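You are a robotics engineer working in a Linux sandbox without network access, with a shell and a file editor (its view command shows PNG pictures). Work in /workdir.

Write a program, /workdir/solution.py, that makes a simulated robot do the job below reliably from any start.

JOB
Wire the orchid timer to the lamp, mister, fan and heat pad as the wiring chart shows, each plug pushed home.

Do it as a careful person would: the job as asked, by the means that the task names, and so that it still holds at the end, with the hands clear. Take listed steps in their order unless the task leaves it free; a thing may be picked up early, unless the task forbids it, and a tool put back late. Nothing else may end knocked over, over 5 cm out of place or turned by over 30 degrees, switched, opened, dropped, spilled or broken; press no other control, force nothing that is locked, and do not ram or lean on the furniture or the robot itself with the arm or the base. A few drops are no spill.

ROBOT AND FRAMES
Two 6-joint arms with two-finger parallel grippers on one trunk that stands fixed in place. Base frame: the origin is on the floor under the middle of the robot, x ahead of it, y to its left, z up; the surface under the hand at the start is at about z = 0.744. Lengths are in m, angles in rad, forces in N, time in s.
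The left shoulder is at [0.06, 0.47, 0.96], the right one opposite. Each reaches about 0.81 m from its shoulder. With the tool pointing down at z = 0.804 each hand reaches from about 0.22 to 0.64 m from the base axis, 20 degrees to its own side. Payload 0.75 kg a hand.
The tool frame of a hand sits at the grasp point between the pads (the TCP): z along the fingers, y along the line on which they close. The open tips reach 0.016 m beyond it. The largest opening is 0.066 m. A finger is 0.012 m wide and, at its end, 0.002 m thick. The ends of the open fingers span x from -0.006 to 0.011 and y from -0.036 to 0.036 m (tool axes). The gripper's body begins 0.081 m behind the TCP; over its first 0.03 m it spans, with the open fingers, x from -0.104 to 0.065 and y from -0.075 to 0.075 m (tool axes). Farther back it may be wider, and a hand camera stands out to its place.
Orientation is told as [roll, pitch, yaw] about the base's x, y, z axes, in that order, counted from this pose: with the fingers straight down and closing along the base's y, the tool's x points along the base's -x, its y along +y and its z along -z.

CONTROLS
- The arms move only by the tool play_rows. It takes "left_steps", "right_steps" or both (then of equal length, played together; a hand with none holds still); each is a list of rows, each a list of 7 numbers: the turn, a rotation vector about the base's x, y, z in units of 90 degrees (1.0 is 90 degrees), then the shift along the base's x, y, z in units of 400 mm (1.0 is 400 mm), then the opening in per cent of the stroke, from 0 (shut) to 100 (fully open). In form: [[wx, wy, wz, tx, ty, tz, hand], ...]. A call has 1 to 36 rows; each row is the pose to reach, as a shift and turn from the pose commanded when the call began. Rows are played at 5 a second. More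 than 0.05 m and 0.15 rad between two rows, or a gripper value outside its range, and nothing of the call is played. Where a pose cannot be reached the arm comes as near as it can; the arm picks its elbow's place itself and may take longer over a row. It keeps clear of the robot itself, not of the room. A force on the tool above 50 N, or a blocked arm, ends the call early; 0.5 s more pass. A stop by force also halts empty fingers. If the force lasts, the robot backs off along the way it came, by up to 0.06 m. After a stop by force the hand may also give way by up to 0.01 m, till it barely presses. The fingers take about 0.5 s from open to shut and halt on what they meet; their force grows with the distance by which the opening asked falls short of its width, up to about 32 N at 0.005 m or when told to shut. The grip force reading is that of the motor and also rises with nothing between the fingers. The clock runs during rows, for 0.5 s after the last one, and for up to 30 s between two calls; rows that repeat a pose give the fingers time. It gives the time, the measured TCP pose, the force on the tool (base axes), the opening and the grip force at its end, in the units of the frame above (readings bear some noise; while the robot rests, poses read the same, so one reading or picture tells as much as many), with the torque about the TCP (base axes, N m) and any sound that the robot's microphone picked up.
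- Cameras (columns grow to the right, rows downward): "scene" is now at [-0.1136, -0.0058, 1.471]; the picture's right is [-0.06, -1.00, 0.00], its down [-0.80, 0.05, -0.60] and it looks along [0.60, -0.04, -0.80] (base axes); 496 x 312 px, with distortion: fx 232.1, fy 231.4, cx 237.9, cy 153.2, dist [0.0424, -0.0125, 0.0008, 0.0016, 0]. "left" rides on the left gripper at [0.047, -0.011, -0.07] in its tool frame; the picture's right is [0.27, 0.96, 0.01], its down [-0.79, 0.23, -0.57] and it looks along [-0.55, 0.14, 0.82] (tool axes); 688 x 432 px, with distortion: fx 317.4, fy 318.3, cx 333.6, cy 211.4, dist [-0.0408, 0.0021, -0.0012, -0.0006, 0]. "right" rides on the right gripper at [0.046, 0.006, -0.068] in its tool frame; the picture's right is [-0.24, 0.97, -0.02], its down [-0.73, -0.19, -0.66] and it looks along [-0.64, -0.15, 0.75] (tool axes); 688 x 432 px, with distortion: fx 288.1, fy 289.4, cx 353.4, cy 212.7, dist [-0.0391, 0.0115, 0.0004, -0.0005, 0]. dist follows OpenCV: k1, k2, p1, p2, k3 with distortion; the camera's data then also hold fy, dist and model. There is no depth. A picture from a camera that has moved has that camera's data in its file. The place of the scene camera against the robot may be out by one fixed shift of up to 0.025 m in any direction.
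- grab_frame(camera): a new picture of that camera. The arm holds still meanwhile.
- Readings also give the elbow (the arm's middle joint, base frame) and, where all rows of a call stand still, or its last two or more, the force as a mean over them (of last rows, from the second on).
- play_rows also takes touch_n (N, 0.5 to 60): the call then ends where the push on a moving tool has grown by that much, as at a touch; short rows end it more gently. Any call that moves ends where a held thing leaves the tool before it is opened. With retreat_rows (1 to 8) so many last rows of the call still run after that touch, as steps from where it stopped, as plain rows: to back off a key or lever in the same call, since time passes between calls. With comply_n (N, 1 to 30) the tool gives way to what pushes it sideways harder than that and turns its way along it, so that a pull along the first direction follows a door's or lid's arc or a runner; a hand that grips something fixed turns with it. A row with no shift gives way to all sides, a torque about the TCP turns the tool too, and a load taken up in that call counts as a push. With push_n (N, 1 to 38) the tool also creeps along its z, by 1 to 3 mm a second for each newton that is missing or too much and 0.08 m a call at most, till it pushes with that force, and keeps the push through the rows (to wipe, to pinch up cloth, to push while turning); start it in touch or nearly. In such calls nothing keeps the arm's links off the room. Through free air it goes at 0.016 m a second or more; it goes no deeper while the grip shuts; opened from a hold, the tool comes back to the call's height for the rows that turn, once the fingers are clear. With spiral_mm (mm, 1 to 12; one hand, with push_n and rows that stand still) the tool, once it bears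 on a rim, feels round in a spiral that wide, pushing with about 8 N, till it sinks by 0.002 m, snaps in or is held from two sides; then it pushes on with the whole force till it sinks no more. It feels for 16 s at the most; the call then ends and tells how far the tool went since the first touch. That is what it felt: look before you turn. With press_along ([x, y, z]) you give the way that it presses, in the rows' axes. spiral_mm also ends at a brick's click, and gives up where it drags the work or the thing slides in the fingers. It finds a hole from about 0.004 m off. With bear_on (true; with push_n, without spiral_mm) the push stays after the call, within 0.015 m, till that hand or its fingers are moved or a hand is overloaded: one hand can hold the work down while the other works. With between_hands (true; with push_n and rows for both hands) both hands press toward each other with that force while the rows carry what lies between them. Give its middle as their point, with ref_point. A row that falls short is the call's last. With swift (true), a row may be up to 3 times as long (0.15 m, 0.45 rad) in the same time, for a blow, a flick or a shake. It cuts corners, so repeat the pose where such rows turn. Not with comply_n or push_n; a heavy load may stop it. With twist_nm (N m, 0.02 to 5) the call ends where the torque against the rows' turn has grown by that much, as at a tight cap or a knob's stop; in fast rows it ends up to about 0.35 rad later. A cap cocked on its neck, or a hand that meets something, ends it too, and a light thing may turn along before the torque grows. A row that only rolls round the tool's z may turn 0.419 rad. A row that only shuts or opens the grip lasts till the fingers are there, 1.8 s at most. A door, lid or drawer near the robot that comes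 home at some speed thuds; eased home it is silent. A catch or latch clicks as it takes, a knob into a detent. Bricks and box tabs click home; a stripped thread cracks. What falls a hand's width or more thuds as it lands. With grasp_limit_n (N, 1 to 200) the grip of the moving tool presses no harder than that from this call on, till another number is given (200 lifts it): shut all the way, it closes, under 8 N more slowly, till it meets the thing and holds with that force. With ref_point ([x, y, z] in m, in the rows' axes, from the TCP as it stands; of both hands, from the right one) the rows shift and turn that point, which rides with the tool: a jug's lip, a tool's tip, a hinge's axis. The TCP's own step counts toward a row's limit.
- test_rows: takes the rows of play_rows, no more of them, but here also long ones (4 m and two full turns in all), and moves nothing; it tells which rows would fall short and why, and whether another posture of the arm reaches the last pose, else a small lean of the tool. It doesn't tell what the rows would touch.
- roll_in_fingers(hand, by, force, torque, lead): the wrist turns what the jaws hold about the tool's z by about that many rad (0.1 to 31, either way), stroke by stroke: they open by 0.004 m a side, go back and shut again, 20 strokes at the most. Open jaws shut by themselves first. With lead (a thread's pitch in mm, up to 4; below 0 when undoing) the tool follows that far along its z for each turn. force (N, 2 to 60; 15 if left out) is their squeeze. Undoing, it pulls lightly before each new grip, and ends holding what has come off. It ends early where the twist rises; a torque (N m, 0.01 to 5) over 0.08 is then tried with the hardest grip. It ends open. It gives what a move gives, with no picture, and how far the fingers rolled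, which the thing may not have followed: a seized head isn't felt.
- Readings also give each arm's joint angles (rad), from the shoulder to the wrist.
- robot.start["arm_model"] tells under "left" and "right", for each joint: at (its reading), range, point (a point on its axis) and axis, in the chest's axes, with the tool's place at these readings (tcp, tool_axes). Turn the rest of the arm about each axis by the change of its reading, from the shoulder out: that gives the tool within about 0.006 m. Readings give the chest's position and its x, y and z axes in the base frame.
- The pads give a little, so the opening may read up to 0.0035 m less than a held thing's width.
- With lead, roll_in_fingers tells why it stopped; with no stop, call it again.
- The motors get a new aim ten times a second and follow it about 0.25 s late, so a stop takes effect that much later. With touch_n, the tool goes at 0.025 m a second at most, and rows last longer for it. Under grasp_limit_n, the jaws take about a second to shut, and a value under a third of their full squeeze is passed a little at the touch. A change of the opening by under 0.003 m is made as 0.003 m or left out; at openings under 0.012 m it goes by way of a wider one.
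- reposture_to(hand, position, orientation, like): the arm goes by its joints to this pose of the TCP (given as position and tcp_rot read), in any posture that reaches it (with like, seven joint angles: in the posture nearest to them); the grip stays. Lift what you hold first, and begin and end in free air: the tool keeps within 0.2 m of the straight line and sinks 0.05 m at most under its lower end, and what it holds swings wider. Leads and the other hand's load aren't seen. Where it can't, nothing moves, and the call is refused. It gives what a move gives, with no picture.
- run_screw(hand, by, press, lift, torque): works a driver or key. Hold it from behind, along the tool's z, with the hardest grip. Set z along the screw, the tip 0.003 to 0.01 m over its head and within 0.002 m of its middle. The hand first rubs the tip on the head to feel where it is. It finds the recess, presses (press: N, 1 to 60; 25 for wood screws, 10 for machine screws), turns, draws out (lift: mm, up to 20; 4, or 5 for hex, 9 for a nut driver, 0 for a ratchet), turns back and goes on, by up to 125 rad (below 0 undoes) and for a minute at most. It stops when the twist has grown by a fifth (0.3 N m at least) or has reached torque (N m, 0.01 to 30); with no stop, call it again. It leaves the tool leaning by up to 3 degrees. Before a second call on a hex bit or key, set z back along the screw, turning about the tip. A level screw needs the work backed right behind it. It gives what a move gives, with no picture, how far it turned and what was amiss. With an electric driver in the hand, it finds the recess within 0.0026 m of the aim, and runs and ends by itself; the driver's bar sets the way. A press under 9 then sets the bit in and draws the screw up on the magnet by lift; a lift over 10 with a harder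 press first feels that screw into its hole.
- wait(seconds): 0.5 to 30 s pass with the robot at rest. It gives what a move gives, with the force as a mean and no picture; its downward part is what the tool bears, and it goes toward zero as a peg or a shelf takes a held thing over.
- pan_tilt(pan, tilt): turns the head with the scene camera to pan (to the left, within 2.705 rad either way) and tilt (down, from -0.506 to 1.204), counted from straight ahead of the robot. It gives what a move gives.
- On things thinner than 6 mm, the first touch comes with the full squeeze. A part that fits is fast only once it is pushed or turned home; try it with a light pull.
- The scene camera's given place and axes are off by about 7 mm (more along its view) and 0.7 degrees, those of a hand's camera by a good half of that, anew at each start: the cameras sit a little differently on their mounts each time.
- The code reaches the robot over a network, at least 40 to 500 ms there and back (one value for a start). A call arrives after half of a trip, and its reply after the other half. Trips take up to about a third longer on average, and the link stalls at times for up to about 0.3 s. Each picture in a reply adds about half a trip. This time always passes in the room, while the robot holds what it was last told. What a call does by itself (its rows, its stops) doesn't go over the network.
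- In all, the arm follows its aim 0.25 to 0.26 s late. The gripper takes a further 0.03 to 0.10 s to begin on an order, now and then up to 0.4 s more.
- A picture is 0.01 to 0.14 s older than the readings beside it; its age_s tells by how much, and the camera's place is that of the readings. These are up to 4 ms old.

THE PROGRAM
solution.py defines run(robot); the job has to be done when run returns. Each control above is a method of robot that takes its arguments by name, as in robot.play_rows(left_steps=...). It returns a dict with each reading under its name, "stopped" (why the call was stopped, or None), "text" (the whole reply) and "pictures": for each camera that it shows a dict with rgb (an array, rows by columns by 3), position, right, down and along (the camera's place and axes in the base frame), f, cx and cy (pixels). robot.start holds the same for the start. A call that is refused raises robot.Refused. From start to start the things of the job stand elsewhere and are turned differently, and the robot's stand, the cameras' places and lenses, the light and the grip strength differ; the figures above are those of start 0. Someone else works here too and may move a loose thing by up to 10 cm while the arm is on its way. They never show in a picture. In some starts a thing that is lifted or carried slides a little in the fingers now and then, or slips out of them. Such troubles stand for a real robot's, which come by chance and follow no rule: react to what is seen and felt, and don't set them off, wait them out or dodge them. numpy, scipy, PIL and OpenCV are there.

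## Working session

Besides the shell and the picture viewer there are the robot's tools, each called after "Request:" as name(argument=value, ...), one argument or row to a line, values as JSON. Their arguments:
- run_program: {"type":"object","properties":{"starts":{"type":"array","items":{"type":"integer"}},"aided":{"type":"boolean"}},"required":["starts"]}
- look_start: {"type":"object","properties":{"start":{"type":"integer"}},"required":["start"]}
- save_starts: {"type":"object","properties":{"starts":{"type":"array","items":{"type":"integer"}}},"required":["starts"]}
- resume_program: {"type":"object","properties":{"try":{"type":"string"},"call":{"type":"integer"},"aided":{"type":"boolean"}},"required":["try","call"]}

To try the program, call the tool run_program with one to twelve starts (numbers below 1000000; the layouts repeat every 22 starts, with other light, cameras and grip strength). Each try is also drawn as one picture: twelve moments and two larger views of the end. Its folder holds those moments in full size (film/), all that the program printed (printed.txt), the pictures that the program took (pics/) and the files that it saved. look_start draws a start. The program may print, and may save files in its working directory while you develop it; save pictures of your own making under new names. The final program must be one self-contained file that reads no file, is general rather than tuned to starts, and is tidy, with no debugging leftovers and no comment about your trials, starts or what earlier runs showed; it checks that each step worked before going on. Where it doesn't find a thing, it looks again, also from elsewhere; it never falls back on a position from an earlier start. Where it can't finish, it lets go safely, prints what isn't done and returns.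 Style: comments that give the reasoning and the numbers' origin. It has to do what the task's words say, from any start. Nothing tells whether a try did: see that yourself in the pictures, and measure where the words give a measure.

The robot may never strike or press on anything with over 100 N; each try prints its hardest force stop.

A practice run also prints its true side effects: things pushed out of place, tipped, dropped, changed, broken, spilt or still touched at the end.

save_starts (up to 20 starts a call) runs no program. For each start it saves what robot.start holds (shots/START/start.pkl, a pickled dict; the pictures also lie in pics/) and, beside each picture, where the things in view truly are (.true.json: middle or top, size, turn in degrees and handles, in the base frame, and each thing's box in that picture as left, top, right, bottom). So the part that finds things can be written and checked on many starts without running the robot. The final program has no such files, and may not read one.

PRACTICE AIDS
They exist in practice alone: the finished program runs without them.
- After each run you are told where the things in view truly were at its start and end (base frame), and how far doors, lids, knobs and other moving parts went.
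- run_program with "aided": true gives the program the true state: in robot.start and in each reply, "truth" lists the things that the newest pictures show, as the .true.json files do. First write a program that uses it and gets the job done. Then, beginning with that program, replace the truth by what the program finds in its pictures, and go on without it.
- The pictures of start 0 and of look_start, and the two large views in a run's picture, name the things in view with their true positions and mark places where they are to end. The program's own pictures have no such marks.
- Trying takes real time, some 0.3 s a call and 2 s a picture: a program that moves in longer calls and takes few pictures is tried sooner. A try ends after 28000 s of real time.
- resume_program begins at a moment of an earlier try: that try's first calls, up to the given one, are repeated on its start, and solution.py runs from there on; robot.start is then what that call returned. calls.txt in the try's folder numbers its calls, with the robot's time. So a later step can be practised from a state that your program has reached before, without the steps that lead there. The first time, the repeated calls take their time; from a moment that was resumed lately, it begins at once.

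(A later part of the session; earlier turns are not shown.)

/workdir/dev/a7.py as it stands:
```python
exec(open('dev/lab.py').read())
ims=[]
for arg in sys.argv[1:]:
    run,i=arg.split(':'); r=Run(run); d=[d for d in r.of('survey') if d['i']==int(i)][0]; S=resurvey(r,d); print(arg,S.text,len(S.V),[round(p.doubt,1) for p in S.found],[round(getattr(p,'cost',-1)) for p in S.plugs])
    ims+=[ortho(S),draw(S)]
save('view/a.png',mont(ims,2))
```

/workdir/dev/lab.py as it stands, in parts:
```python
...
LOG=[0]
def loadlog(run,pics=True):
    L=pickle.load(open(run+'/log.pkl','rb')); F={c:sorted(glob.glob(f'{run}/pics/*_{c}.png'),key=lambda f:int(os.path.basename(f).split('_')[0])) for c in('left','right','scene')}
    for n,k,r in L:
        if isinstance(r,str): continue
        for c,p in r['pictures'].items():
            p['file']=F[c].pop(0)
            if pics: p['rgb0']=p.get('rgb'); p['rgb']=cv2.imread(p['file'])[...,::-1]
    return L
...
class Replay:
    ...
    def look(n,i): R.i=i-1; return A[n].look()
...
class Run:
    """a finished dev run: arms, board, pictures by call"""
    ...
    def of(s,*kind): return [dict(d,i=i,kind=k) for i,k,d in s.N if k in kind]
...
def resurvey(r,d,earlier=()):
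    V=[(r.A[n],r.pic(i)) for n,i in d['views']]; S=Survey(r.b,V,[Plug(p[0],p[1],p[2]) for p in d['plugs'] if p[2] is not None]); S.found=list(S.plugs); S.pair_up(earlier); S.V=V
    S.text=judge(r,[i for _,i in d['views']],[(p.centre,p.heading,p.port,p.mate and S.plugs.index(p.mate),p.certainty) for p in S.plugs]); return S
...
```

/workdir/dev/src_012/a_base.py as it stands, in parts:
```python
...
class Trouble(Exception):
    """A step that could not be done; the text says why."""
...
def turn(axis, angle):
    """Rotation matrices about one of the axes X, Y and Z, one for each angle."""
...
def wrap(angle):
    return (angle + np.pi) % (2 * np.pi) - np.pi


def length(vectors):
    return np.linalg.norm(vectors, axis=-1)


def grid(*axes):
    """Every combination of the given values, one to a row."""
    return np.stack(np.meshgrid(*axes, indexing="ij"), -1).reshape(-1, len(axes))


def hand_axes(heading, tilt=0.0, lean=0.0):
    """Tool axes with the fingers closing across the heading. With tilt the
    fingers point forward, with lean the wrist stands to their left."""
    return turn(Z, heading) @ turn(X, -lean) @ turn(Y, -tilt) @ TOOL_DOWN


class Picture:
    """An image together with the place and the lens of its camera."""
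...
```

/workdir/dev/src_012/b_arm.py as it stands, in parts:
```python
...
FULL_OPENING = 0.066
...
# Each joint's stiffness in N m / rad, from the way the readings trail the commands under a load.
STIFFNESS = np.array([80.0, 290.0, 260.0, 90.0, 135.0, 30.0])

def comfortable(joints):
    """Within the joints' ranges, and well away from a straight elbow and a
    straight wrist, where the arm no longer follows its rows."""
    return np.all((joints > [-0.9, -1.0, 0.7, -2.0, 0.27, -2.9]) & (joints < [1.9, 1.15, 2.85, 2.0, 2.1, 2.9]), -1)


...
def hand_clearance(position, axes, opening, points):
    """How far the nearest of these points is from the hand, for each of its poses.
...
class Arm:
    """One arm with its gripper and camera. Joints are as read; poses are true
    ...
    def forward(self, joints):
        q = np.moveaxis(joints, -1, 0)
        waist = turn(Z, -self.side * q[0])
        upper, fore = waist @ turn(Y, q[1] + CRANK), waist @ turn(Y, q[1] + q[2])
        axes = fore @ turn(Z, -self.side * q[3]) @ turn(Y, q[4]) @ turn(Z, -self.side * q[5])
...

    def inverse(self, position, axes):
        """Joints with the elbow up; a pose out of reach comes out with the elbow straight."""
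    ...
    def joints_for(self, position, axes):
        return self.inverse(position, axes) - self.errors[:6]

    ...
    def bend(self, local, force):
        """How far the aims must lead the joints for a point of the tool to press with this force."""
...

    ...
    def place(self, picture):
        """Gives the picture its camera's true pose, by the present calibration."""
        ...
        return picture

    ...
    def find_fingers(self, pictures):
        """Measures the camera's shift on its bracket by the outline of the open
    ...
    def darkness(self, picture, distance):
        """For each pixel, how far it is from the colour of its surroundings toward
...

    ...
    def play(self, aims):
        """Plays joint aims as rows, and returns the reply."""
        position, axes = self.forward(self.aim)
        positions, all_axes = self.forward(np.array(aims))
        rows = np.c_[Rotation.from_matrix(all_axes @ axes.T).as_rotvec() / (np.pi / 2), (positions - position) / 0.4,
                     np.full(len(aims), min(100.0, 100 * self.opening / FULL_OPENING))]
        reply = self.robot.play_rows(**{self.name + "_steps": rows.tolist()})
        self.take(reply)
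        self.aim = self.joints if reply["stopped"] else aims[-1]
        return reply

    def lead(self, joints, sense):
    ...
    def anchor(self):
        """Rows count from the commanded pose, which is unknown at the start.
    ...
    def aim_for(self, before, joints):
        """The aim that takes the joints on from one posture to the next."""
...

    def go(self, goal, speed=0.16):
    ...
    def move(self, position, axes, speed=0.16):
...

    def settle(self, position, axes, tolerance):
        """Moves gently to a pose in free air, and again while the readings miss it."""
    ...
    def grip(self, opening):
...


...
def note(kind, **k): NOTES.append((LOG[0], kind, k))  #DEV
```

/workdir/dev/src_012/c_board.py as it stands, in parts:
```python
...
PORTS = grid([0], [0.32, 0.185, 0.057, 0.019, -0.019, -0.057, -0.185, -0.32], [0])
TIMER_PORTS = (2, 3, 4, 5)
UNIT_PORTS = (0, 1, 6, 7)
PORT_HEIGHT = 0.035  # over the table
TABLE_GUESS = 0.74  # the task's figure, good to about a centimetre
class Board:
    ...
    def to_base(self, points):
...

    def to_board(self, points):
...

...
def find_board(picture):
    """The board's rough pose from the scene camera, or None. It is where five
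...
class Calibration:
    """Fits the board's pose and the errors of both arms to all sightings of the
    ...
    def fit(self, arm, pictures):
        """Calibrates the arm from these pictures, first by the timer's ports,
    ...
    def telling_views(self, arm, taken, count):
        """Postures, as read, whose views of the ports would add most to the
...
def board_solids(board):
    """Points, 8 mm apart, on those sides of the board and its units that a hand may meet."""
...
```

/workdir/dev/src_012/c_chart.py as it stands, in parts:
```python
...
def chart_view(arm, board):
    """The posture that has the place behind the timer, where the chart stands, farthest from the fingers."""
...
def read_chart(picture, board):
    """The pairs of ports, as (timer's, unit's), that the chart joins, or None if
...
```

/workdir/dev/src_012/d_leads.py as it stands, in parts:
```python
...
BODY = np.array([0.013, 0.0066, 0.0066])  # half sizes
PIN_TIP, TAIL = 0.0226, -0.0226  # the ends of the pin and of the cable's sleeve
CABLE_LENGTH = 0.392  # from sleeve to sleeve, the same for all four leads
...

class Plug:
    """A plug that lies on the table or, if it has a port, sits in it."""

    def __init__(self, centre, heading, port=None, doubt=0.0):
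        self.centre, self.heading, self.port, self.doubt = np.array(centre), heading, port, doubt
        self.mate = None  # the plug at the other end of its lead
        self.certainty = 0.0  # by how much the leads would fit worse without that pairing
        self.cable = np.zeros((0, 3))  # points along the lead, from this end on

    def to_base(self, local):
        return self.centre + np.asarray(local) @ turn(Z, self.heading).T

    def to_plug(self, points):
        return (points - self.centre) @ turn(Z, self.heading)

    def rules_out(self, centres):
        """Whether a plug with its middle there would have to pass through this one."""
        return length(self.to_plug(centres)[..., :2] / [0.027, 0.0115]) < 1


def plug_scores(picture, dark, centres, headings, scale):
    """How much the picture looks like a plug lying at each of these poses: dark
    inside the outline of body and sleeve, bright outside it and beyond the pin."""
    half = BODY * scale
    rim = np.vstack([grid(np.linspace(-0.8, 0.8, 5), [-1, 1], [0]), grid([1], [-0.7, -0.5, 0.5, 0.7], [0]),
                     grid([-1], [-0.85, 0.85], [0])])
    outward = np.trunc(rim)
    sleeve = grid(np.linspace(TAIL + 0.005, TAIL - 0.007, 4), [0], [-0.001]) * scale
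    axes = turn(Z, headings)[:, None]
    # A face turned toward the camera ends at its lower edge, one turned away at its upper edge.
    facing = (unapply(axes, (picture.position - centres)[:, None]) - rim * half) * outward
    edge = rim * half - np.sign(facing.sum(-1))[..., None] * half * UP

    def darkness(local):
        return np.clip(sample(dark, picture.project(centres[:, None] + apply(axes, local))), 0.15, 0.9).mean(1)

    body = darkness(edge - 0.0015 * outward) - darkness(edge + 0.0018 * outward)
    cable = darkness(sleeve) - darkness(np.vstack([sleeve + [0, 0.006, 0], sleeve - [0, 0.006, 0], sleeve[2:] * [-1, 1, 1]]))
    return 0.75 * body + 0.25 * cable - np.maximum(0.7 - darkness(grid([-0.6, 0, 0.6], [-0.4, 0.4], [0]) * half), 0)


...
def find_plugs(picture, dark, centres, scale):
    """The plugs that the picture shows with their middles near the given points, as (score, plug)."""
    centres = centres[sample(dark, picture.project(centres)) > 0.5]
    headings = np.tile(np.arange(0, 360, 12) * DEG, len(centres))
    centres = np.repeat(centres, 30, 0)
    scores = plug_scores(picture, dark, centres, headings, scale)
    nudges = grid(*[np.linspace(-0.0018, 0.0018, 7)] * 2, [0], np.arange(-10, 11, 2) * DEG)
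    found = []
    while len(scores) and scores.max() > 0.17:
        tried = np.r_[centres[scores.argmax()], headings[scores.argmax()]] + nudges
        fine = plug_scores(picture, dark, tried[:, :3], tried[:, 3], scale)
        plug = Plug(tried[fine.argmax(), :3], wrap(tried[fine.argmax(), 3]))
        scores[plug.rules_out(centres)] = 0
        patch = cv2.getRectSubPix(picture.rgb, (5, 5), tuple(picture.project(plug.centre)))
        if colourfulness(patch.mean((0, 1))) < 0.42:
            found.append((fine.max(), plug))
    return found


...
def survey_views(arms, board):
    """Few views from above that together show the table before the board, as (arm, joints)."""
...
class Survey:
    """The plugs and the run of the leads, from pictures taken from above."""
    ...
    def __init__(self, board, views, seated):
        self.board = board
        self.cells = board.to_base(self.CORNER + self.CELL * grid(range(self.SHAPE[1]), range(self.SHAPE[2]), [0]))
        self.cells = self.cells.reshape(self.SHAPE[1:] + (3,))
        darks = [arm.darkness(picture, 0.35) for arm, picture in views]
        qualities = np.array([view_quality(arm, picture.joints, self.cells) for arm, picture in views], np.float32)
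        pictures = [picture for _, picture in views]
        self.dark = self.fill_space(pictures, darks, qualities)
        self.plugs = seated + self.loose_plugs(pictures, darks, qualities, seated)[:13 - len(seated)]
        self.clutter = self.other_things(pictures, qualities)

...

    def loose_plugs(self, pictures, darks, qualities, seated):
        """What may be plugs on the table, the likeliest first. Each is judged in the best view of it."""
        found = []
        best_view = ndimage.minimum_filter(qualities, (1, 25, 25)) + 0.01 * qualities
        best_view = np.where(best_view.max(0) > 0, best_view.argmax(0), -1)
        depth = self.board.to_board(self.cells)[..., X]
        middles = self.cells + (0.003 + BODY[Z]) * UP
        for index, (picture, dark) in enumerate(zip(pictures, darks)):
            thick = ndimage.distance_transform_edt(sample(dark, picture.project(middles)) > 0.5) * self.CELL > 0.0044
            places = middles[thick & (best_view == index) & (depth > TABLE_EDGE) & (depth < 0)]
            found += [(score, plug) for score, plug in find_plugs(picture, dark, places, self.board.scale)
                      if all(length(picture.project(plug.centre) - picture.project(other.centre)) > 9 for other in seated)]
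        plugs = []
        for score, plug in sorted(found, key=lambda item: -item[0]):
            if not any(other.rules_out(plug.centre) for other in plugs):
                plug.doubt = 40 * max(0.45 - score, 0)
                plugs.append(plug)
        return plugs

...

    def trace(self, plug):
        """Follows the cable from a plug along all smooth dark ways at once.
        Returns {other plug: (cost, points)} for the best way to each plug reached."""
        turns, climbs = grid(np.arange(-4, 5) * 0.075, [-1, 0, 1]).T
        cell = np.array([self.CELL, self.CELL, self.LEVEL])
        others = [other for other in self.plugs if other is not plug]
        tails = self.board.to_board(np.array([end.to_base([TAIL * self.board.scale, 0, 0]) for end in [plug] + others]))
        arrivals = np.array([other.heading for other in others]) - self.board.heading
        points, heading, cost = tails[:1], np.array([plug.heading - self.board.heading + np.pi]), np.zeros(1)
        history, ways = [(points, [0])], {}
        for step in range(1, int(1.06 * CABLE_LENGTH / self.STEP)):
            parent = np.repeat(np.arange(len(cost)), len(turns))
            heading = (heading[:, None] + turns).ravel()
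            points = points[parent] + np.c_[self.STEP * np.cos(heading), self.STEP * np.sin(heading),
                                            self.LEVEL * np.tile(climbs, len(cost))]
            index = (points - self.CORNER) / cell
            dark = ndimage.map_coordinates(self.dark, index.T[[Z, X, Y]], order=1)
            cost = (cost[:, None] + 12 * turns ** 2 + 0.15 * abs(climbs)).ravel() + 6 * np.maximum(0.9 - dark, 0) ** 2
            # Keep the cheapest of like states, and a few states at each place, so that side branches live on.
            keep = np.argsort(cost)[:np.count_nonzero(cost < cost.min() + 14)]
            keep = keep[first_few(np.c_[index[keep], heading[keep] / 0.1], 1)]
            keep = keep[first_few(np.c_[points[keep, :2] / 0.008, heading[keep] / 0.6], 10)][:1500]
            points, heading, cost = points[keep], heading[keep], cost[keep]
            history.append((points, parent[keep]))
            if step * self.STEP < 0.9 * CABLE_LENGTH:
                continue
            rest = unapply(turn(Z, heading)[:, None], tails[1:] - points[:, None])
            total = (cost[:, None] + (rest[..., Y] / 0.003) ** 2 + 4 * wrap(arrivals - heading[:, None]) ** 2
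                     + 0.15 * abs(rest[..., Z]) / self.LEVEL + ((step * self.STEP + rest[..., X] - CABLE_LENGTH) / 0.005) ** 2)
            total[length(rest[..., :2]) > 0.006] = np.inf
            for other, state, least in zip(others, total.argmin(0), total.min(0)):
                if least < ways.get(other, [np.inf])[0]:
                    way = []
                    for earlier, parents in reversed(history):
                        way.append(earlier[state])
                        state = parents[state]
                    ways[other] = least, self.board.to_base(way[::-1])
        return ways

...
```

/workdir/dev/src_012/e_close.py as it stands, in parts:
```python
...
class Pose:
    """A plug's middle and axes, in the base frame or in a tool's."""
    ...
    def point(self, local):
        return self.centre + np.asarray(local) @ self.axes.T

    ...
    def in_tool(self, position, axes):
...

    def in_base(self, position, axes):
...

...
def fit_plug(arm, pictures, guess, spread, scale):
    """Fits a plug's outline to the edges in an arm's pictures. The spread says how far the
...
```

View /workdir/view/a.png

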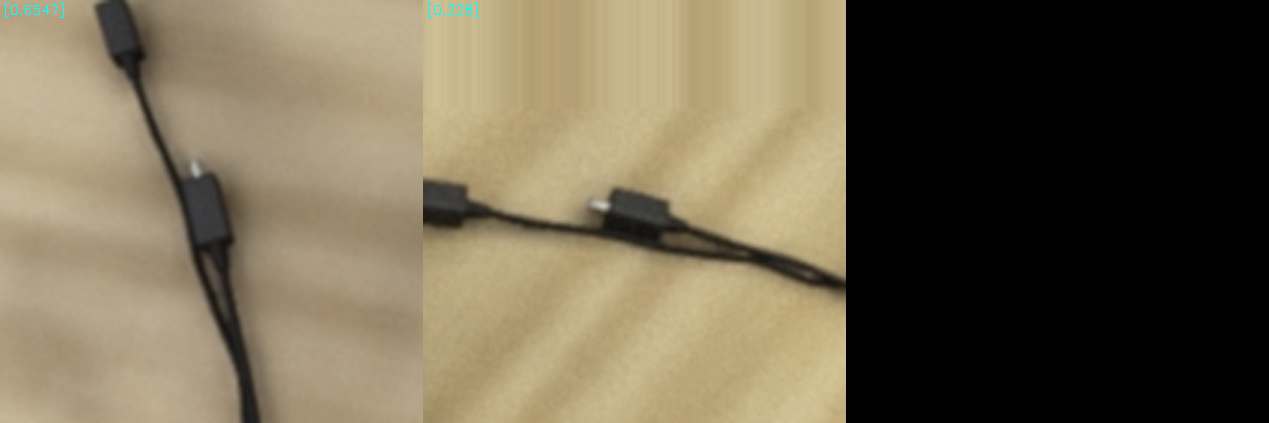

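```bash
cd /workdir && python3 - <<'E'
s=open('src/d_leads.py').read()
a=s.index('class Plug:'); b=s.index('    def to_base(self, local)')
s=s[:a]+'''class Plug:
    """A plug that lies on the table or, if it has a port, sits in it."""

    def __init__(self, centre, heading, port=None, lean=0.0):
        self.centre, self.heading, self.port, self.lean = np.array(centre), heading, port, lean
        self.doubt = 0.0  # how little it looks like a plug; infinite if only its cable tells of it
        self.mate = None  # the plug at the other end of its lead
        self.certainty = 0.0  # by how much the leads would fit worse without that pairing
        self.cable = np.zeros((0, 3))  # points along the lead, from this end on

    @property
    def axes(self):
        return turn(Z, self.heading) @ turn(X, -self.lean)

'''+s[b:]
s=s.replace("np.asarray(local) @ turn(Z, self.heading).T","np.asarray(local) @ self.axes.T").replace("(points - self.centre) @ turn(Z, self.heading)","(points - self.centre) @ self.axes")
s=s.replace('''        scores[plug.rules_out(centres)] = 0
''','''        # Beside another cable it can be unclear which end is which; then both readings are kept.
        scores[plug.rules_out(centres) & ((np.cos(headings - plug.heading) > -0.7) | (scores < scores.max() - 0.08))] = 0
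''')
s=s.replace('''            if not any(other.rules_out(plug.centre) for other in plugs):
''','''            if not any(other.rules_out(plug.centre) and np.cos(other.heading - plug.heading) > -0.5 for other in plugs):
''')
s=s.replace("[:13 - len(seated)]","[:14 - len(seated)]")
a=s.index('    def trace(self'); 
t=s[a:]
t=t.replace('''        Returns {other plug: (cost, points)} for the best way to each plug reached."""''','''        Returns {other plug: (cost, points)} for the best way to each plug reached,
        and under None the best way of a cable's length, wherever it ends."""''')
t=t.replace('''        history, ways = [(points, [0])], {}
''','''        history, ways = [(points, [0])], {}

        def way_to(state):
            way = []
            for earlier, parents in reversed(history):
                way.append(earlier[state])
                state = parents[state]
            return self.board.to_base(way[::-1])

''')
t=t.replace('''            if step * self.STEP < 0.9 * CABLE_LENGTH:
                continue
''','''            if step == round(CABLE_LENGTH / self.STEP):
                ways[None] = cost[0], way_to(0)
            if step * self.STEP < 0.9 * CABLE_LENGTH:
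                continue
''')
c=t.index('                    way = []\n                    for earlier')
t=t[:c]+'''                    ways[other] = least, way_to(state)
        return ways

    def pair_up(self, earlier):
        """Settles which plugs share a lead, and drops what turns out to be no plug.
        Pairs among the earlier plugs that still lie where they did keep their certainty."""
        ways = {plug: self.trace(plug) for plug in self.plugs}
        same = {plug: old for plug in self.plugs for old in earlier
                if length(plug.centre - old.centre) < 0.01 and abs(wrap(plug.heading - old.heading)) < 25 * DEG}
        leads = []
        for a, b in itertools.combinations(self.plugs, 2):
            forth, back = ways[a].get(b, (np.inf, None)), ways[b].get(a, (np.inf, None))
            cost, cable = forth if forth[0] <= back[0] else (back[0], back[1][::-1])
            known = min(same[a].certainty, 30) if a in same and b in same and same[a].mate is same[b] else 0
            if known and cost > 50:
                cost, cable = 50, ways[a][None][1]
            # A lead is believed if it costs under 70; a plain one costs about 10.
            if cost + a.doubt + b.doubt < 70:
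                leads.append((cost + a.doubt + b.doubt - 70 - known / 2, a, b, cable, known))
        choices = [(0, [], set())]
        for index, (cost, a, b, *_) in enumerate(leads):
            used = {plug for plug in self.plugs if plug.port is None
                    and any(end.port is None and end.rules_out(plug.centre) and plug.rules_out(end.centre) for end in (a, b))}
            choices += [(total + cost, chosen + [index], ends | used | {a, b}) for total, chosen, ends in choices
                        if len(chosen) < len(TIMER_PORTS) and not ends & {a, b}]
        least, best, ends = min(choices, key=lambda choice: choice[0])
        plugs = []
        for index in best:
            _, a, b, cable, known = leads[index]
            margin = min(total for total, chosen, _ in choices if index not in chosen) - least
            plugs += join(a, b, cable, max(margin - known, min(margin, known)))
            a.cost = b.cost = _ + 70  #DEV
        for plug in self.plugs:
            if plug not in ends and (plug.port is not None or (plug.doubt < 3 and len(plugs) < len(PORTS))):
                cable = ways[plug][None][1]
                along = (cable[-1] - cable[-4]) * [1, 1, 0]
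                hidden = Plug(cable[-1] - TAIL * along / length(along), np.arctan2(along[Y], along[X]))
                hidden.doubt = np.inf
                plugs += join(plug, hidden, cable, 0.0)
        self.plugs = plugs
'''
s=s[:a]+t
s=s.replace('''def plug_scores(''','''def join(a, b, cable, certainty):
    """Notes two plugs as the ends of one lead, and returns them."""
    a.mate, b.mate, a.cable, b.cable = b, a, cable, cable[::-1]
    a.certainty = b.certainty = certainty
    return [a, b]


def plug_scores(''')
open('src/d_leads.py','w').write(s)

s=open('src/c_board.py').read().replace("PORT_HEIGHT = 0.035 ","PORT_HEIGHT = 0.0355 "); open('src/c_board.py','w').write(s)
s=open('src/b_arm.py').read()
s=s.replace("[80.0, 290.0, 260.0, 90.0, 135.0, 30.0]","[70.0, 290.0, 280.0, 75.0, 135.0, 30.0]")
s=s.replace('''        reply = self.robot.play_rows(**{self.name + "_steps": rows.tolist()})
''','''        try:
            reply = self.robot.play_rows(**{self.name + "_steps": rows.tolist()})
        except self.robot.Refused as refusal:
            raise Trouble(f"a move of the {self.name} arm was refused: {refusal}") from refusal
''')
open('src/b_arm.py','w').write(s)
E
cat > src/f_plan.py <<'E'


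# ---------------------------------------------------------------- what to do next

TILTS = np.arange(-10, 36, 2.5) * DEG
LEANS = np.arange(-35, 36, 5) * DEG
NARROW = 0.021  # the opening that takes a plug with 4 mm to spare on each side

# The arm takes the plug with this hold, at the grasp (the plug itself or a place on its cable), and pushes
# it into the port with this lean. With no port, or if that fails, it lays the plug down at the spot.
Step = collections.namedtuple("Step", "cost arm plug hold grasp spot port lean", defaults=[None] * 7)


def hold_at(tilt, backward=False):
    """The hold on a plug that is taken off the table with the finger tips just touching it.
    The pads then bear a little behind the body's middle, which leaves its front free."""
    axes = np.swapaxes(hand_axes(np.pi * backward, tilt), -1, -2)
    pad, down = np.array([0, 0, 0.0105]), -axes[..., Z]
    lowest = np.max(down @ (np.array([[0.011, 0, 0.016], [-0.0015, 0, 0.016]]) - pad).T, -1)
    return Pose(pad + (lowest - BODY[Z])[..., None] * down, axes)


def strain(arm, position, axes):
    """A cost for working at these poses: 0 if easy, infinite if the arm cannot get there and away again."""
    joints = arm.joints_for(position, axes)
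    cost = (np.maximum((joints[..., 2] - 1.0) / -0.2, 0) ** 2 + np.maximum((joints[..., 4] - 0.5) / -0.15, 0) ** 2
            + np.maximum((abs(joints[..., 3]) - 1.2) / 0.6, 0) ** 2)
    away = [arm.joints_for(position + 0.05 * way, axes) for way in (UP, -axes[..., Z])]
    return np.where(comfortable(np.array(away + [joints])).all(0), cost, np.inf)


def crowding(clearance, least, ample):
    """A cost that rises from 0 at ample clearance to 2 at the least that will do, and is infinite below."""
    return np.where(clearance < least, np.inf, 2 * np.maximum((ample - clearance) / (ample - least), 0) ** 2)


def cheapest(steps):
    return min(steps, key=lambda step: step.cost, default=Step(np.inf))


class Planner:
    """Chooses the next step from a survey. The longer the job has stalled, the
    more it puts up with, and the more chance has a say, so that it tries something else."""

    def __init__(self, survey, arms, solids, wiring, stalls):
        self.board, self.plugs, self.arms, self.stalls = survey.board, survey.plugs, arms, stalls
        self.partner = dict(wiring + [pair[::-1] for pair in wiring])
        self.seated = {plug.port: plug for plug in self.plugs if plug.port is not None}
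        self.loose = [plug for plug in self.plugs if plug.port is None]
        self.table = self.board.origin[Z] - PORT_HEIGHT
        box = grid(np.linspace(-0.03, 0.012, 8), [-0.007, 0.007], [-0.007, 0.007])
        self.solids = {port: plug.to_base(box) for port, plug in self.seated.items()}
        self.solids["room"] = np.vstack([solids, survey.clutter, survey.clutter + 0.015 * UP])

    def whim(self, *shape):
        return 3 * max(self.stalls - 1, 0) * np.random.random(shape)

    # What a pose of the hand costs.

    def litter(self, but, stretch):
        """The ground plan of the loose plugs and the cables, but for one plug and a stretch of its cable.
        The sides of the fingers would brush these aside; only their tips must not come down on them."""
        outline = np.vstack([grid(np.linspace(-1, 1, 6), [-1, 1], [0]) * (BODY - 0.002), grid([-0.018, 0.019], [0], [0])])
        points = [plug.to_base(outline) for plug in self.loose if plug is not but] + [np.delete(but.cable, stretch, 0)]
        points += [plug.cable[:len(plug.cable) // 2 + 1] for plug in self.plugs if but not in (plug, plug.mate)]
        return np.vstack(points) * [1, 1, 0] + (self.table + 0.004) * UP

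    def cost_at(self, arm, position, axes, port=None):
        solids = np.vstack([points for name, points in self.solids.items() if name != port])
        near = solids[length(solids - position.reshape(-1, 3)[0]) < 0.25]
        return strain(arm, position, axes) + crowding(hand_clearance(position, axes, NARROW, near), 0.001, 0.008)

    def table_costs(self, arm, holds, thing, litter):
        """The cost of each of these holds on something that lies on the table."""
        position, axes = holds.tool_pose(thing.centre, thing.axes)
        least = -0.002 * max(self.stalls - 2, 0)
        return self.cost_at(arm, position, axes) + crowding(hand_clearance(position, axes, NARROW, litter), least, 0.004)

    @functools.lru_cache(16)
    def port_costs(self, arm, port):
        """The cost of each tilt and lean of the hand for a plug that sits in the port."""
        centre = self.board.to_base(self.board.ports[port] - [BODY[X], 0, 0])
        position, axes = hold_at(TILTS[:, None]).tool_pose(centre, self.board.axes @ turn(X, -LEANS))
        # The waist is the softest joint, so the push should have little lever about it.
        lever = self.board.to_board(arm.shoulder)[Y] - PORTS[port, Y]
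        return (self.cost_at(arm, position, axes, port) + (lever / 0.4) ** 4
                + (LEANS / 0.5) ** 2 + ((TILTS[:, None] - 0.38) / 0.25) ** 2)

    @functools.lru_cache(32)
    def plug_costs(self, arm, plug):
        return self.table_costs(arm, hold_at(TILTS), plug, self.litter(plug, slice(4))) + self.whim(len(TILTS))

    # The kinds of step.

    def seating(self, plug, port):
        """The best way to take a loose plug straight to a port."""
        steps = []
        for arm in self.arms if plug.doubt < np.inf else ():
            costs = self.plug_costs(arm, plug)[:, None] + self.port_costs(arm, port)
            tilt, lean = np.unravel_index(costs.argmin(), costs.shape)
            steps.append(Step(costs.min(), arm, plug, hold_at(TILTS[tilt]), plug, plug, port, LEANS[lean]))
        return cheapest(steps)

    def takings(self, plug):
        """All ways to get hold of a plug. Where the fingers cannot get at a loose one, its cable will do."""
        if plug.port is not None:
            return [Step(min(cost, 1000), arm, plug, hold_at(tilt), plug) for arm in self.arms
                    for tilt, cost in zip(TILTS, np.min(self.port_costs(arm, plug.port) + 50 * abs(LEANS - plug.lean), 1))]
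        grasps = [(plug.doubt / 2 + self.whim(), plug, slice(4))]
        for index in range(3, len(plug.cable) // 2, 2):
            along = plug.cable[index - 1] - plug.cable[index + 1]
            grasp = Plug([*plug.cable[index, :2], self.table + BODY[Z]], np.arctan2(along[Y], along[X]))
            grasps.append((6 + 0.3 * index + self.whim(), grasp, slice(max(index - 6, 0), index + 7)))
        tilts = TILTS[:14:3]
        return [Step(extra + cost + 3 * backward + abs(tilt - 0.15), arm, plug, hold_at(tilt, backward), grasp)
                for (extra, grasp, stretch), arm, backward in itertools.product(grasps, self.arms, (False, True))
                for tilt, cost in zip(tilts, self.table_costs(arm, hold_at(tilts, backward), grasp, self.litter(plug, stretch)))]

    def shifting(self, plug, port):
        """The best way to lay a plug on a free spot, pointing at the board, from which it can go to the port."""
        litter = self.litter(plug, slice(50))
        options = grid(np.arange(-0.22, -0.07, 0.02), np.arange(-0.32, 0.33, 0.02), [BODY[Z] - PORT_HEIGHT], [-0.7, 0, 0.7])
        centres = self.board.to_base(options[:, :3])
        room = cKDTree(np.vstack([litter, *self.solids.values()])[:, :2]).query(centres[:, :2])[0]
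        costs = (150 * np.maximum(0.045 - room, 0) + 5 * length(options[:, :3] - PORTS[port]) + abs(options[:, 3])
                 + 100 * np.maximum(0.07 - length(centres - plug.centre), 0))
        if plug.mate.port is not None:
            costs[length(centres - plug.mate.centre) > CABLE_LENGTH - 0.08] = np.inf
        spots = [(costs[i], Plug(centres[i], self.board.heading + options[i, 3])) for i in costs.argsort()[:200]]

        @functools.cache
        def onward(spot):
            return min(np.min(self.table_costs(arm, hold_at(TILTS), spot, litter)[:, None] + self.port_costs(arm, port),
                              initial=20) for arm in self.arms) / 2

        best = Step(np.inf)
        for step in sorted(self.takings(plug), key=lambda step: step.cost)[:25]:
            for cost, spot in spots:
                if step.cost + cost < best.cost:
                    cost += step.cost + strain(step.arm, *step.hold.tool_pose(spot.centre, spot.axes))
                    if cost < best.cost and cost + onward(spot) < best.cost:
                        best = step._replace(cost=cost + onward(spot), spot=spot)
        return best

    # The choice.

    def miswired(self):
        """Seated plugs that are known to share a lead, or a line of the chart, with the wrong one."""
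        return [plug for port, plug in self.seated.items() if plug.certainty > 4 and plug.mate.port != self.partner[port]
                and (plug.mate.port is not None or self.partner[port] in self.seated)]

    def effort(self, plug, port):
        """What it takes to wire a lead with this end in this port, with stops on the way if need be."""
        ends = (plug, port), (plug.mate, self.partner[port])
        effort = sum(min(self.seating(end, to).cost, 10) + 15 * length(self.board.to_board(end.centre) - PORTS[to]) for end, to in ends)
        # With its ends the wrong way round, the cable would be left with a loop in it.
        along = np.diff(plug.cable, axis=0)
        winding = (wrap(np.diff(np.arctan2(along[:, Y], along[:, X]))).sum()
                   + wrap(plug.heading - self.board.heading) - wrap(plug.mate.heading - self.board.heading))
        return effort + 10 * ((winding > 0) != (port < self.partner[port]))

    def errands(self):
        """The (plug, port) pairs that are still to do, the best first."""
        errands = [(plug.mate, self.partner[port]) for port, plug in self.seated.items()
                   if self.partner[port] not in self.seated and plug.mate.port is None]
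        leads = [a for a, b in itertools.combinations(self.loose, 2) if a.mate is b]
        lines = [(port, self.partner[port]) for port in TIMER_PORTS if not {port, self.partner[port]} & set(self.seated)]
        if leads and lines:
            efforts = np.array([[[self.effort(plug, port) for port in line] for line in lines] for plug in leads])
            for lead, line in zip(*optimize.linear_sum_assignment(efforts.min(2))):
                port = lines[line][efforts[lead, line].argmin()]
                errands += [(leads[lead], port), (leads[lead].mate, self.partner[port])]

        def rank(errand):
            """A lead that is begun is finished first. Then come plugs near
            the board, and last those whose cable would come to lie on other plugs."""
            plug, port = errand
            places = np.reshape([self.board.to_board(other.centre) for other in self.loose if plug not in (other, other.mate)], (-1, 1, 3))
            buried = np.all(abs(places - PORTS[[port, self.partner[port]]])[..., :2] < [0.13, 0.03], -1).sum()
            return (min(self.seating(plug, port).cost, 30) / 3 + 3 * buried - 20 * self.board.to_board(plug.centre)[X]
                    + plug.doubt ** 0.5 * (plug.doubt < np.inf and 1) + 25 * (plug.mate.port is None) + 2 * self.whim())
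        return sorted(errands, key=rank)

    def next_step(self, faulty):
        """Faulty plugs come out first; those of the units rather than the timer's, where there is less room."""
        for plug in sorted(faulty, key=lambda plug: plug.port in TIMER_PORTS):
            step = self.shifting(plug, plug.port)
            if step.cost < np.inf:
                return step
        for plug, port in self.errands():
            # Where leads overlap so that a second end is in doubt, moving it shows whose it is.
            sure = plug.mate.port is None or len(self.loose) == 1 or plug.certainty > 9 - 3 * self.stalls
            step = self.seating(plug, port) if sure and self.stalls % 4 != 3 else Step(np.inf)
            step = step if step.cost < np.inf else self.shifting(plug, port)
            if step.cost < np.inf:
                return step
        raise Trouble("no plug that is still to go in was found within reach")
E
sed -i 's/ + plug.doubt \*\* 0.5 \* (plug.doubt < np.inf and 1) + 25/ + min(plug.doubt, 5) + 25/; s/^                    + plug.doubt \*\* 0.5 \* (plug.doubt < np.inf and 1) + 25/                    + min(plug.doubt, 5) + 25/' src/f_plan.py
cat > src/g_job.py <<'E'


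# ---------------------------------------------------------------- a held plug at its port

class Plugging:
    """Works a held plug into a port, or out of it. Places are those of the pin's tip,
    counted from the port's mouth along the board's axes."""

    def __init__(self, arm, hold, board, port, lean):
        self.arm, self.hold, self.board, self.lean = arm, hold, board, lean
        self.mouth = board.to_base(board.ports[port])
        self.tip = np.array([PIN_TIP * board.scale, 0, 0])
        self.steer = np.zeros(3)  # the sideways force that keeps the pin on its line

    def tool_pose(self, *place):
        return self.hold.tool_pose(self.mouth + self.board.axes @ (place - self.tip), self.board.axes @ turn(X, -self.lean))

    def pin(self):
        return (self.arm.point(self.hold.point(self.tip)) - self.mouth) @ self.board.axes

    def check_hold(self):
        """Takes the hold from the hand's camera. Between the pads a plug can slide and pitch."""
        arm = self.arm
        picture = arm.look()
        pose, share = fit_plug(arm, [picture], self.hold.in_base(*arm.pose(picture.joints)),
                               np.array([0.001, 0.0003, 0.001, 0.005, 0.03, 0.005]), self.board.scale)
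        seen = pose.in_tool(*arm.pose(picture.joints))
        note("check", arm=arm.name, call=picture.call, before=(self.hold.centre, self.hold.axes), centre=seen.centre, axes=seen.axes, share=share)  #DEV
        if share < 0.5:
            raise Trouble("a plug slid in the fingers")
        self.hold = seen

    def press(self, force, line, advance=0.002, give=0.07):
        """Presses along the port's axis, with the pin on this line. Aiming deeper would not do:
        the joints differ so in stiffness that the force would point far off the axis. So each
        joint is led by just what its share of the force takes. Returns the reply."""
        arm, point = self.arm, self.hold.point(self.tip)
        self.steer[1:] = np.clip(self.steer[1:] + (line - self.pin()[1:]) * [300, 500], -4, 4)
        aim = arm.aim_for(arm.joints, arm.joints_for(*self.tool_pose(self.pin()[X] + advance, *line)))
        # An arm that trails its aim by 0.08 m counts as blocked. Short of that, the force
        # is turned toward the line from the shoulder, along which the arm is stiff.
        forces = self.steer + force * grid([1], -arm.side * np.arange(0, 0.8, 0.02), [0])
        for trial in (aim + arm.bend(point, self.board.axes @ each) for each in forces):
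            if length(arm.pose(trial)[0] - arm.pose()[0]) < give:
                break
        reply = arm.play(np.linspace(arm.aim, trial, 3)[1:])
        note("push", arm=arm.name, force=force, tip=self.pin(), felt=arm.force @ self.board.axes, lag=arm.aim - arm.joints, stop=reply["stopped"], steer=self.steer.copy(), offset=line)  #DEV
        return reply

    def ease(self):
        arm = self.arm
        reply = arm.play(np.linspace(arm.aim, arm.joints + arm.lead(arm.joints, 0), 6)[1:])
        note("ease", tip=self.pin(), felt=arm.force @ self.board.axes, stop=reply["stopped"])  #DEV

    def find_mouth(self):
        """Brings the pin up lightly and, if it bears on the housing, feels round
        in a spiral till it sinks in. Returns the line on which it did."""
        self.arm.settle(*self.tool_pose(-0.003, 0, 0), 0.002)
        for count in range(22):
            line = 0.0007 * np.sqrt(max(count - 4, 0)) * np.array([np.cos(2.4 * count), np.sin(2.4 * count)])
            self.press(min(count, 5), line)
            if self.pin()[X] > 0.002:
                return line
        raise Trouble("a pin did not find its port")

    def push_home(self):
        """Pushes harder and harder till the plug snaps in; that takes some 25 N."""
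        line = self.find_mouth()
        for force in range(7, 41, 3):
            reply = self.press(force, line)
            if "snap" in reply["text"] or "click" in reply["text"]:
                return
            if reply["stopped"] or length(self.pin()[1:]) > 0.005 or self.pin()[X] > 0.014 or length(self.arm.force) > 44:
                break
        raise Trouble("a plug did not snap home")

    def back_out(self):
        """Pulls harder and harder till the pin is free. The arm has little
        give in this, lest it fly off when the plug lets go."""
        for force in range(0, 30, 3):
            if self.pin()[X] < 0.002 or self.press(-force, np.zeros(2), -0.003, 0.02)["stopped"]:
                break
        self.arm.move(*self.tool_pose(min(self.pin()[X], -0.015), 0, 0), 0.05)


# ---------------------------------------------------------------- the job

class Job:
    def __init__(self, robot):
        self.robot = robot
        self.arms = [Arm(robot, name) for name in ("left", "right")]
        self.board = self.wiring = self.views = None
        self.plugs = []  # as last seen, or as last left

    # Getting about.

    def solids(self):
        platform = grid([0.14], np.arange(-0.6, 0.6, 0.01), [0.84])  # its front edge
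        return np.vstack([platform, board_solids(self.board)]) if self.board else platform

    def travel(self, arm, goal, speed=0.16):
        """Takes an arm to these joints, with a detour toward the robot if the straight
        way passes close to something. The other arm makes way first."""
        for other in self.arms:
            if other is not arm and goal is not arm.rest:
                self.park(other)
        solids = self.solids()

        def clearances(way):
            path = np.vstack([arm.path(a, b, 0.15) for a, b in zip([arm.joints] + way, way)])
            return hand_clearance(*arm.pose(path), arm.opening, solids)

        way, direct = [goal], clearances([goal])
        enough = min(0.02, direct[0] - 0.002, direct[-1] - 0.002)
        if direct.min() < enough:
            position, axes = arm.forward((arm.joints + goal) / 2)
            detours = arm.inverse(position + grid([0, -0.05, -0.1, -0.15], [0], [0, 0.04]), axes)
            way = max([way] + [[detour, goal] for detour in detours[comfortable(detours)]],
                      key=lambda way: min(clearances(way).min(), enough))
            note("detour", room=clearances(way).min(), direct=direct.min(), enough=enough)  #DEV
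        for posture in way:
            arm.go(posture, speed)

    def park(self, arm):
        if abs(arm.joints - arm.rest).max() > 0.1:
            self.travel(arm, arm.rest)

    def look_from(self, arm, joints):
        arm.opening = FULL_OPENING
        self.travel(arm, joints)
        return arm.look()

    # Finding things.

    def scene_views(self):
        """Pictures from the head: as it stands, and then turned this way and that."""
        for pose in (None, (0.0, 0.8), (0.25, 0.95), (-0.25, 0.95), (0.0, 0.6)):
            if pose:
                self.robot.pan_tilt(pan=pose[0], tilt=pose[1])
            yield Picture(self.robot.grab_frame(camera="scene")["pictures"]["scene"])

    def calibrate(self, rough):
        """Calibrates both arms on the ports of a board that is roughly known. Tells whether that worked."""
        calibration = Calibration(rough, self.arms)
        self.board = rough
        for arm in self.arms:
            pictures, used = [], 0
            while used < 5:
                views = calibration.telling_views(arm, [picture.joints for picture in pictures], 3)
                if not views or len(pictures) >= 15:
                    self.park(arm)
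                    return False
                pictures += [self.look_from(arm, joints) for joints in views]
                arm.find_fingers(pictures)
                used = calibration.fit(arm, pictures)
                self.board = calibration.board
        return True

    def chart_views(self, scene):
        yield scene
        for arm in self.arms:
            yield self.look_from(arm, chart_view(arm, self.board))
            self.park(arm)
        yield from self.scene_views()

    def get_bearings(self):
        for arm in self.arms:
            arm.anchor()
            self.park(arm)
        for scene in self.scene_views():
            rough = find_board(scene)
            if rough and self.calibrate(rough):
                break
        else:
            raise Trouble("the timer and its ports were not found")
        self.wiring = next(filter(None, (read_chart(picture, self.board) for picture in self.chart_views(scene))), None)
        if not self.wiring:
            raise Trouble("the wiring chart could not be read")
        self.views = survey_views(self.arms, self.board)
        note("cal", board=self.board.values, arms=[(a.errors, a.camera_shift, a.glare, a.black) for a in self.arms], wiring=self.wiring)  #DEV

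    def survey(self):
        # The arm that is already out looks first.
        order = sorted(self.views, key=lambda view: -abs(view[0].joints - view[0].rest).max())
        views = [(arm, self.look_from(arm, joints)) for arm, joints in order]
        seated = [Plug(plug.centre, plug.heading, plug.port, plug.lean) for plug in self.plugs if plug.port is not None]
        survey = Survey(self.board, views, seated)
        survey.pair_up(self.plugs)
        self.plugs = survey.plugs
        note("survey", views=[(a.name, p.call) for a, p in views], plugs=[(p.centre, p.heading, p.port, self.plugs.index(p.mate), p.certainty, p.cable, p.doubt, p.lean) for p in self.plugs])  #DEV
        return survey

    def look_at(self, arm, plug, hold):
        """A picture of a plug from a little above and aside of where the hand would have this hold on it."""
        position, axes = hold.tool_pose(plug.centre, plug.axes)
        places = position + 0.02 * UP + grid([0.01, 0.03], [-0.045, 0.045, 0], [-0.045]) @ axes.T
        room = np.minimum(hand_clearance(places, axes, FULL_OPENING, self.solids()), 0.01)
        joints = arm.joints_for(places, axes)
        return self.look_from(arm, joints[np.argmax(room + comfortable(joints))])

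    def is_home(self, arm, plug, picture):
        """Whether the picture shows the plug's body against the housing. One that has
        not snapped in stands out by 4 mm or more; one that is not there is struck off."""
        gaps = [0.0, 0.006]
        fits = [fit_plug(arm, [picture], Pose(plug.to_base([-gap, 0, 0]), plug.axes),
                         np.array([0.003, 0.0005, 0.0005, 0.1, 0.05, 0.05]), self.board.scale) for gap in gaps]
        pose, share = max(fits, key=lambda fit: fit[1])
        note("home", arm=arm.name, port=plug.port, call=picture.call, gap=-plug.to_plug(pose.centre)[X], share=share)  #DEV
        if share < 0.3:
            self.plugs.remove(plug)
            raise Trouble("a plug has come out of its port")
        return plug.to_plug(pose.centre)[X] > -0.0028

    def not_home(self, planner, plugs):
        """Those of these seated plugs that a close look shows to stand out."""
        steps = [cheapest(planner.takings(plug)) for plug in sorted(plugs, key=lambda plug: plug.port)]
        return [step.plug for step in steps if not self.is_home(step.arm, step.plug, self.look_at(step.arm, step.plug, step.hold))]

    # Handling a plug.

    def pick(self, arm, plug, hold):
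        """Takes a plug, closing in on it by sight. The first look is from one side,
        so that the looks together tell its height. Returns the hold that it got."""
        scale, pictures = self.board.scale, [self.look_at(arm, plug, hold)]
        seen = plug
        if plug.port is None:
            near = plug.centre + grid(*[np.arange(-0.014, 0.0141, 0.002)] * 2, [0])
            found = [other for _, other in find_plugs(pictures[0], arm.darkness(pictures[0], 0.15), near, scale)
                     if abs(wrap(other.heading - plug.heading)) < 30 * DEG]
            if not found:
                raise Trouble("a plug was not where it had been seen")
            seen = min(found, key=lambda other: length(other.centre - plug.centre))
        pose = Pose(seen.centre, seen.axes)
        arm.opening = NARROW
        for height in (0.018, 0.002, -0.001):
            pose, share = fit_plug(arm, pictures, pose, np.array([0.002, 0.002, 0.002, 0.01, 0.01, 0.1]), scale)
            note("fit", arm=arm.name, centre=pose.centre, axes=pose.axes, share=share, calls=[p.call for p in pictures])  #DEV
            if share < 0.4:
                raise Trouble("a plug could not be made out between the fingers")
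            level = Plug(pose.centre + height * UP, np.arctan2(pose.axes[Y, X], pose.axes[X, X]), lean=plug.lean)
            position, axes = hold.tool_pose(level.centre, level.axes)
            if height > 0:
                arm.settle(position, axes, 0.0015)
                pictures.append(arm.look())
        arm.move(position, axes)
        arm.grip(0)
        if not 0.009 < arm.width < 0.0145:
            raise Trouble("the fingers did not close on the plug alone")
        hold = pose.in_tool(*arm.pose())
        # The pads have centred the plug and squared it up.
        along = hold.axes[:, X] * [1, 0, 1] / length(hold.axes[::2, X])
        across = [0, np.sign(hold.axes[Y, Y]), 0]
        note("hold", arm=arm.name, centre=hold.centre, axes=hold.axes, width=arm.width)  #DEV
        return Pose(hold.centre * [1, 0, 1], np.array([along, across, np.cross(along, across)]).T)

    def pinch(self, arm, place, hold):
        """Takes a cable, with the finger tips pressed lightly on the table."""
        position, axes = hold.tool_pose(place.centre, place.axes)
        arm.opening = NARROW
        self.travel(arm, arm.joints_for(position + 0.05 * UP, axes))
        arm.settle(position + 0.012 * UP, axes, 0.002)
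        arm.move(position - 0.003 * UP, axes, 0.06)
        arm.grip(0)
        note("pinch", arm=arm.name, width=arm.width, call=arm.look().call)  #DEV
        return hold

    def rise(self, arm):
        position, axes = arm.pose()
        arm.move(position + 0.025 * (UP - axes[:, Z]), axes, 0.1)

    def lay_down(self, step, hold):
        position, axes = hold.tool_pose(step.spot.centre, step.spot.axes)
        self.travel(step.arm, step.arm.joints_for(position + 0.045 * UP, axes), 0.12)
        step.arm.move(position + 0.001 * UP, axes, 0.06)
        step.plug.centre, step.plug.heading, step.plug.lean = step.spot.centre, step.spot.heading, 0.0

    def seat(self, step, hold):
        arm, plug = step.arm, step.plug
        plugging = Plugging(arm, hold, self.board, step.port, step.lean)
        self.travel(arm, arm.joints_for(*plugging.tool_pose(-0.03, 0, 0.025)), 0.12)
        arm.settle(*plugging.tool_pose(-0.010, 0, 0), 0.002)
        note("front", arm=arm.name, port=step.port, tilt=np.arctan2(hold.axes[Z, X], -hold.axes[X, X]), lean=step.lean)  #DEV
        plugging.check_hold()
        try:
            plugging.push_home()
        except Trouble:
            note("in", call=arm.look().call)  #DEV
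            plugging.ease()
            plugging.back_out()
            raise
        plug.centre = plugging.mouth - BODY[X] * self.board.scale * self.board.axes[:, X]
        plug.heading, plug.port, plug.lean = self.board.heading, step.port, step.lean
        plugging.ease()

    def carry_out(self, step):
        """Whatever happens, it ends with the plug set down and the fingers clear of it."""
        arm, plug = step.arm, step.plug
        print(LOG[0], arm.name[0], step.port if step.port is not None else "pull" if plug.port is not None else "shift" if step.grasp is plug else "drag", end="; ")  #DEV
        note("step", arm=arm.name, port=step.port, plug=(plug.centre, plug.heading, plug.port), grasp=step.grasp.centre, spot=(step.spot.centre, step.spot.heading), cost=step.cost)  #DEV
        try:
            hold = (self.pick if step.grasp is plug else self.pinch)(arm, step.grasp, step.hold)
            if plug.port is not None:
                Plugging(arm, hold, self.board, plug.port, plug.lean).back_out()
                plug.port = None
            try:
                self.rise(arm)
                if step.port is not None:
                    self.seat(step, hold)
            finally:
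                if plug.port is None and (arm.width > 0.005 or step.grasp is not plug):
                    self.lay_down(step, hold)
        finally:
            if arm.opening == 0:
                arm.grip(NARROW)
            if arm.opening == NARROW:
                self.rise(arm)

    def work(self):
        """Looks, does one step, and looks again, until all plugs are seen to be home and rightly paired."""
        self.get_bearings()
        stalls, most = 0, -1
        while stalls < 10:
            try:
                seated = sum(plug.port is not None for plug in self.plugs)
                stalls, most = (0, seated) if seated > most else (stalls + 1, most)
                survey = self.survey()
                planner = Planner(survey, self.arms, self.solids(), self.wiring, stalls)
                unseen = [plug for plug in planner.seated.values() if seated == len(PORTS) or not survey.shows(plug)]
                faulty = self.not_home(planner, unseen) + planner.miswired()
                if seated == len(PORTS) and not faulty:
                    return
                self.carry_out(planner.next_step(faulty))
            except Trouble as trouble:
                print(f"Looking again: {trouble}.")
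                note("trouble", text=str(trouble))  #DEV
        raise Trouble("ten steps in a row got no further")


def run(robot):
    job = Job(robot)
    try:
        job.work()
        print("All eight plugs are home, as the chart shows.")
    except Trouble as trouble:
        print(f"Not finished: {trouble}.")
    finally:
        for arm in job.arms:
            job.park(arm)
E
python3 - <<'E'
s=open('/workdir/src/d_leads.py').read()
s=s.replace('''    def loose_plugs(self''','''    def shows(self, plug):
        """Whether it is dark where this plug should be."""
        x, y, z = (self.board.to_board(plug.centre) - self.CORNER) / [self.CELL, self.CELL, self.LEVEL]
        return self.dark[round(z), round(x), round(y)] > 0.6

    def loose_plugs(self''')
open('/workdir/src/d_leads.py','w').write(s)
E
grep -n "doubt, 5" src/f_plan.py; python3 dev/build.py && python3 dev/a7.py 011s5:156 012s10:380 && cat > dev/p2.py <<'E'
exec(open('dev/lab.py').read())
for run in sys.argv[1:]:
    r=Run(run); old=[]
    for d in r.of('survey')[::2]:
        t=time.time(); S=resurvey(r,d,old); old=S.plugs; t1=time.time(); P=Planner(S,r.arms,board_solids(r.b),r.wiring,0)
        try: st=P.next_step([])
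        except Trouble: st=P.next_step([P.seated[3]])
        t2=time.time(); P.shifting(st.plug,3)
        print(d['i'],S.text,st.port,round(st.cost,1),[S.shows(p) for p in P.seated.values()].count(False),'t %.1f %.1f %.1f'%(t1-t,t2-t1,time.time()-t2))
E
python3 dev/p2.py 012s0 012s10
```

```text
181:                    + min(plug.doubt, 5) + 25 * (plug.mate.port is None) + 2 * self.whim())
1601 lines
011s5:156 22,29,13,29 5 [0, 0, 0, 0, np.float64(0.1), np.float64(1.2), np.float64(2.9), np.float64(3.7), np.float64(4.5), np.float64(4.9), np.float64(5.6), np.float64(5.7), np.float64(5.8), np.float64(6.4)] [12, 12, 14, 14, 5, 5, 14, 14]
012s10:380 21,25,26,0WRONGOFF41,0WRONGOFF59 5 [0.0, 0.0, 0.0, 0.0, 0.0, 0.0, 0.0, 0.0, np.float64(2.1), np.float64(2.7), np.float64(2.8), np.float64(3.4), np.float64(4.0), np.float64(4.5)] [12, 12, 9, 9, 9, 9, -1, -1, -1, -1]
43 64,59,62,52 6 0.1 0 t 3.8 0.1 0.1
130 11,49,43,37 7 2.5 0 t 3.2 0.1 0.1
217 11,18,43,39 0 0.9 0 t 4.1 0.1 0.1
304 30,18,58,40 1 1.0 0 t 3.8 0.0 0.2
369 30,37,38,1OFF8,0WRONGOFF57 None 2.4 0 t 4.7 0.1 0.0
41 3,63,3,61 2 0.8 0 t 6.0 0.2 0.2
122 57,3,3,47 6 0.8 0 t 6.5 0.1 0.1
206 42,47,60,47 7 0.1 0 t 7.0 0.1 0.2
290 42,30,61,46 0 1.7 0 t 5.5 0.0 0.2
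380 30,30,45,41 None 3.9 0 t 7.5 0.0 0.0
```

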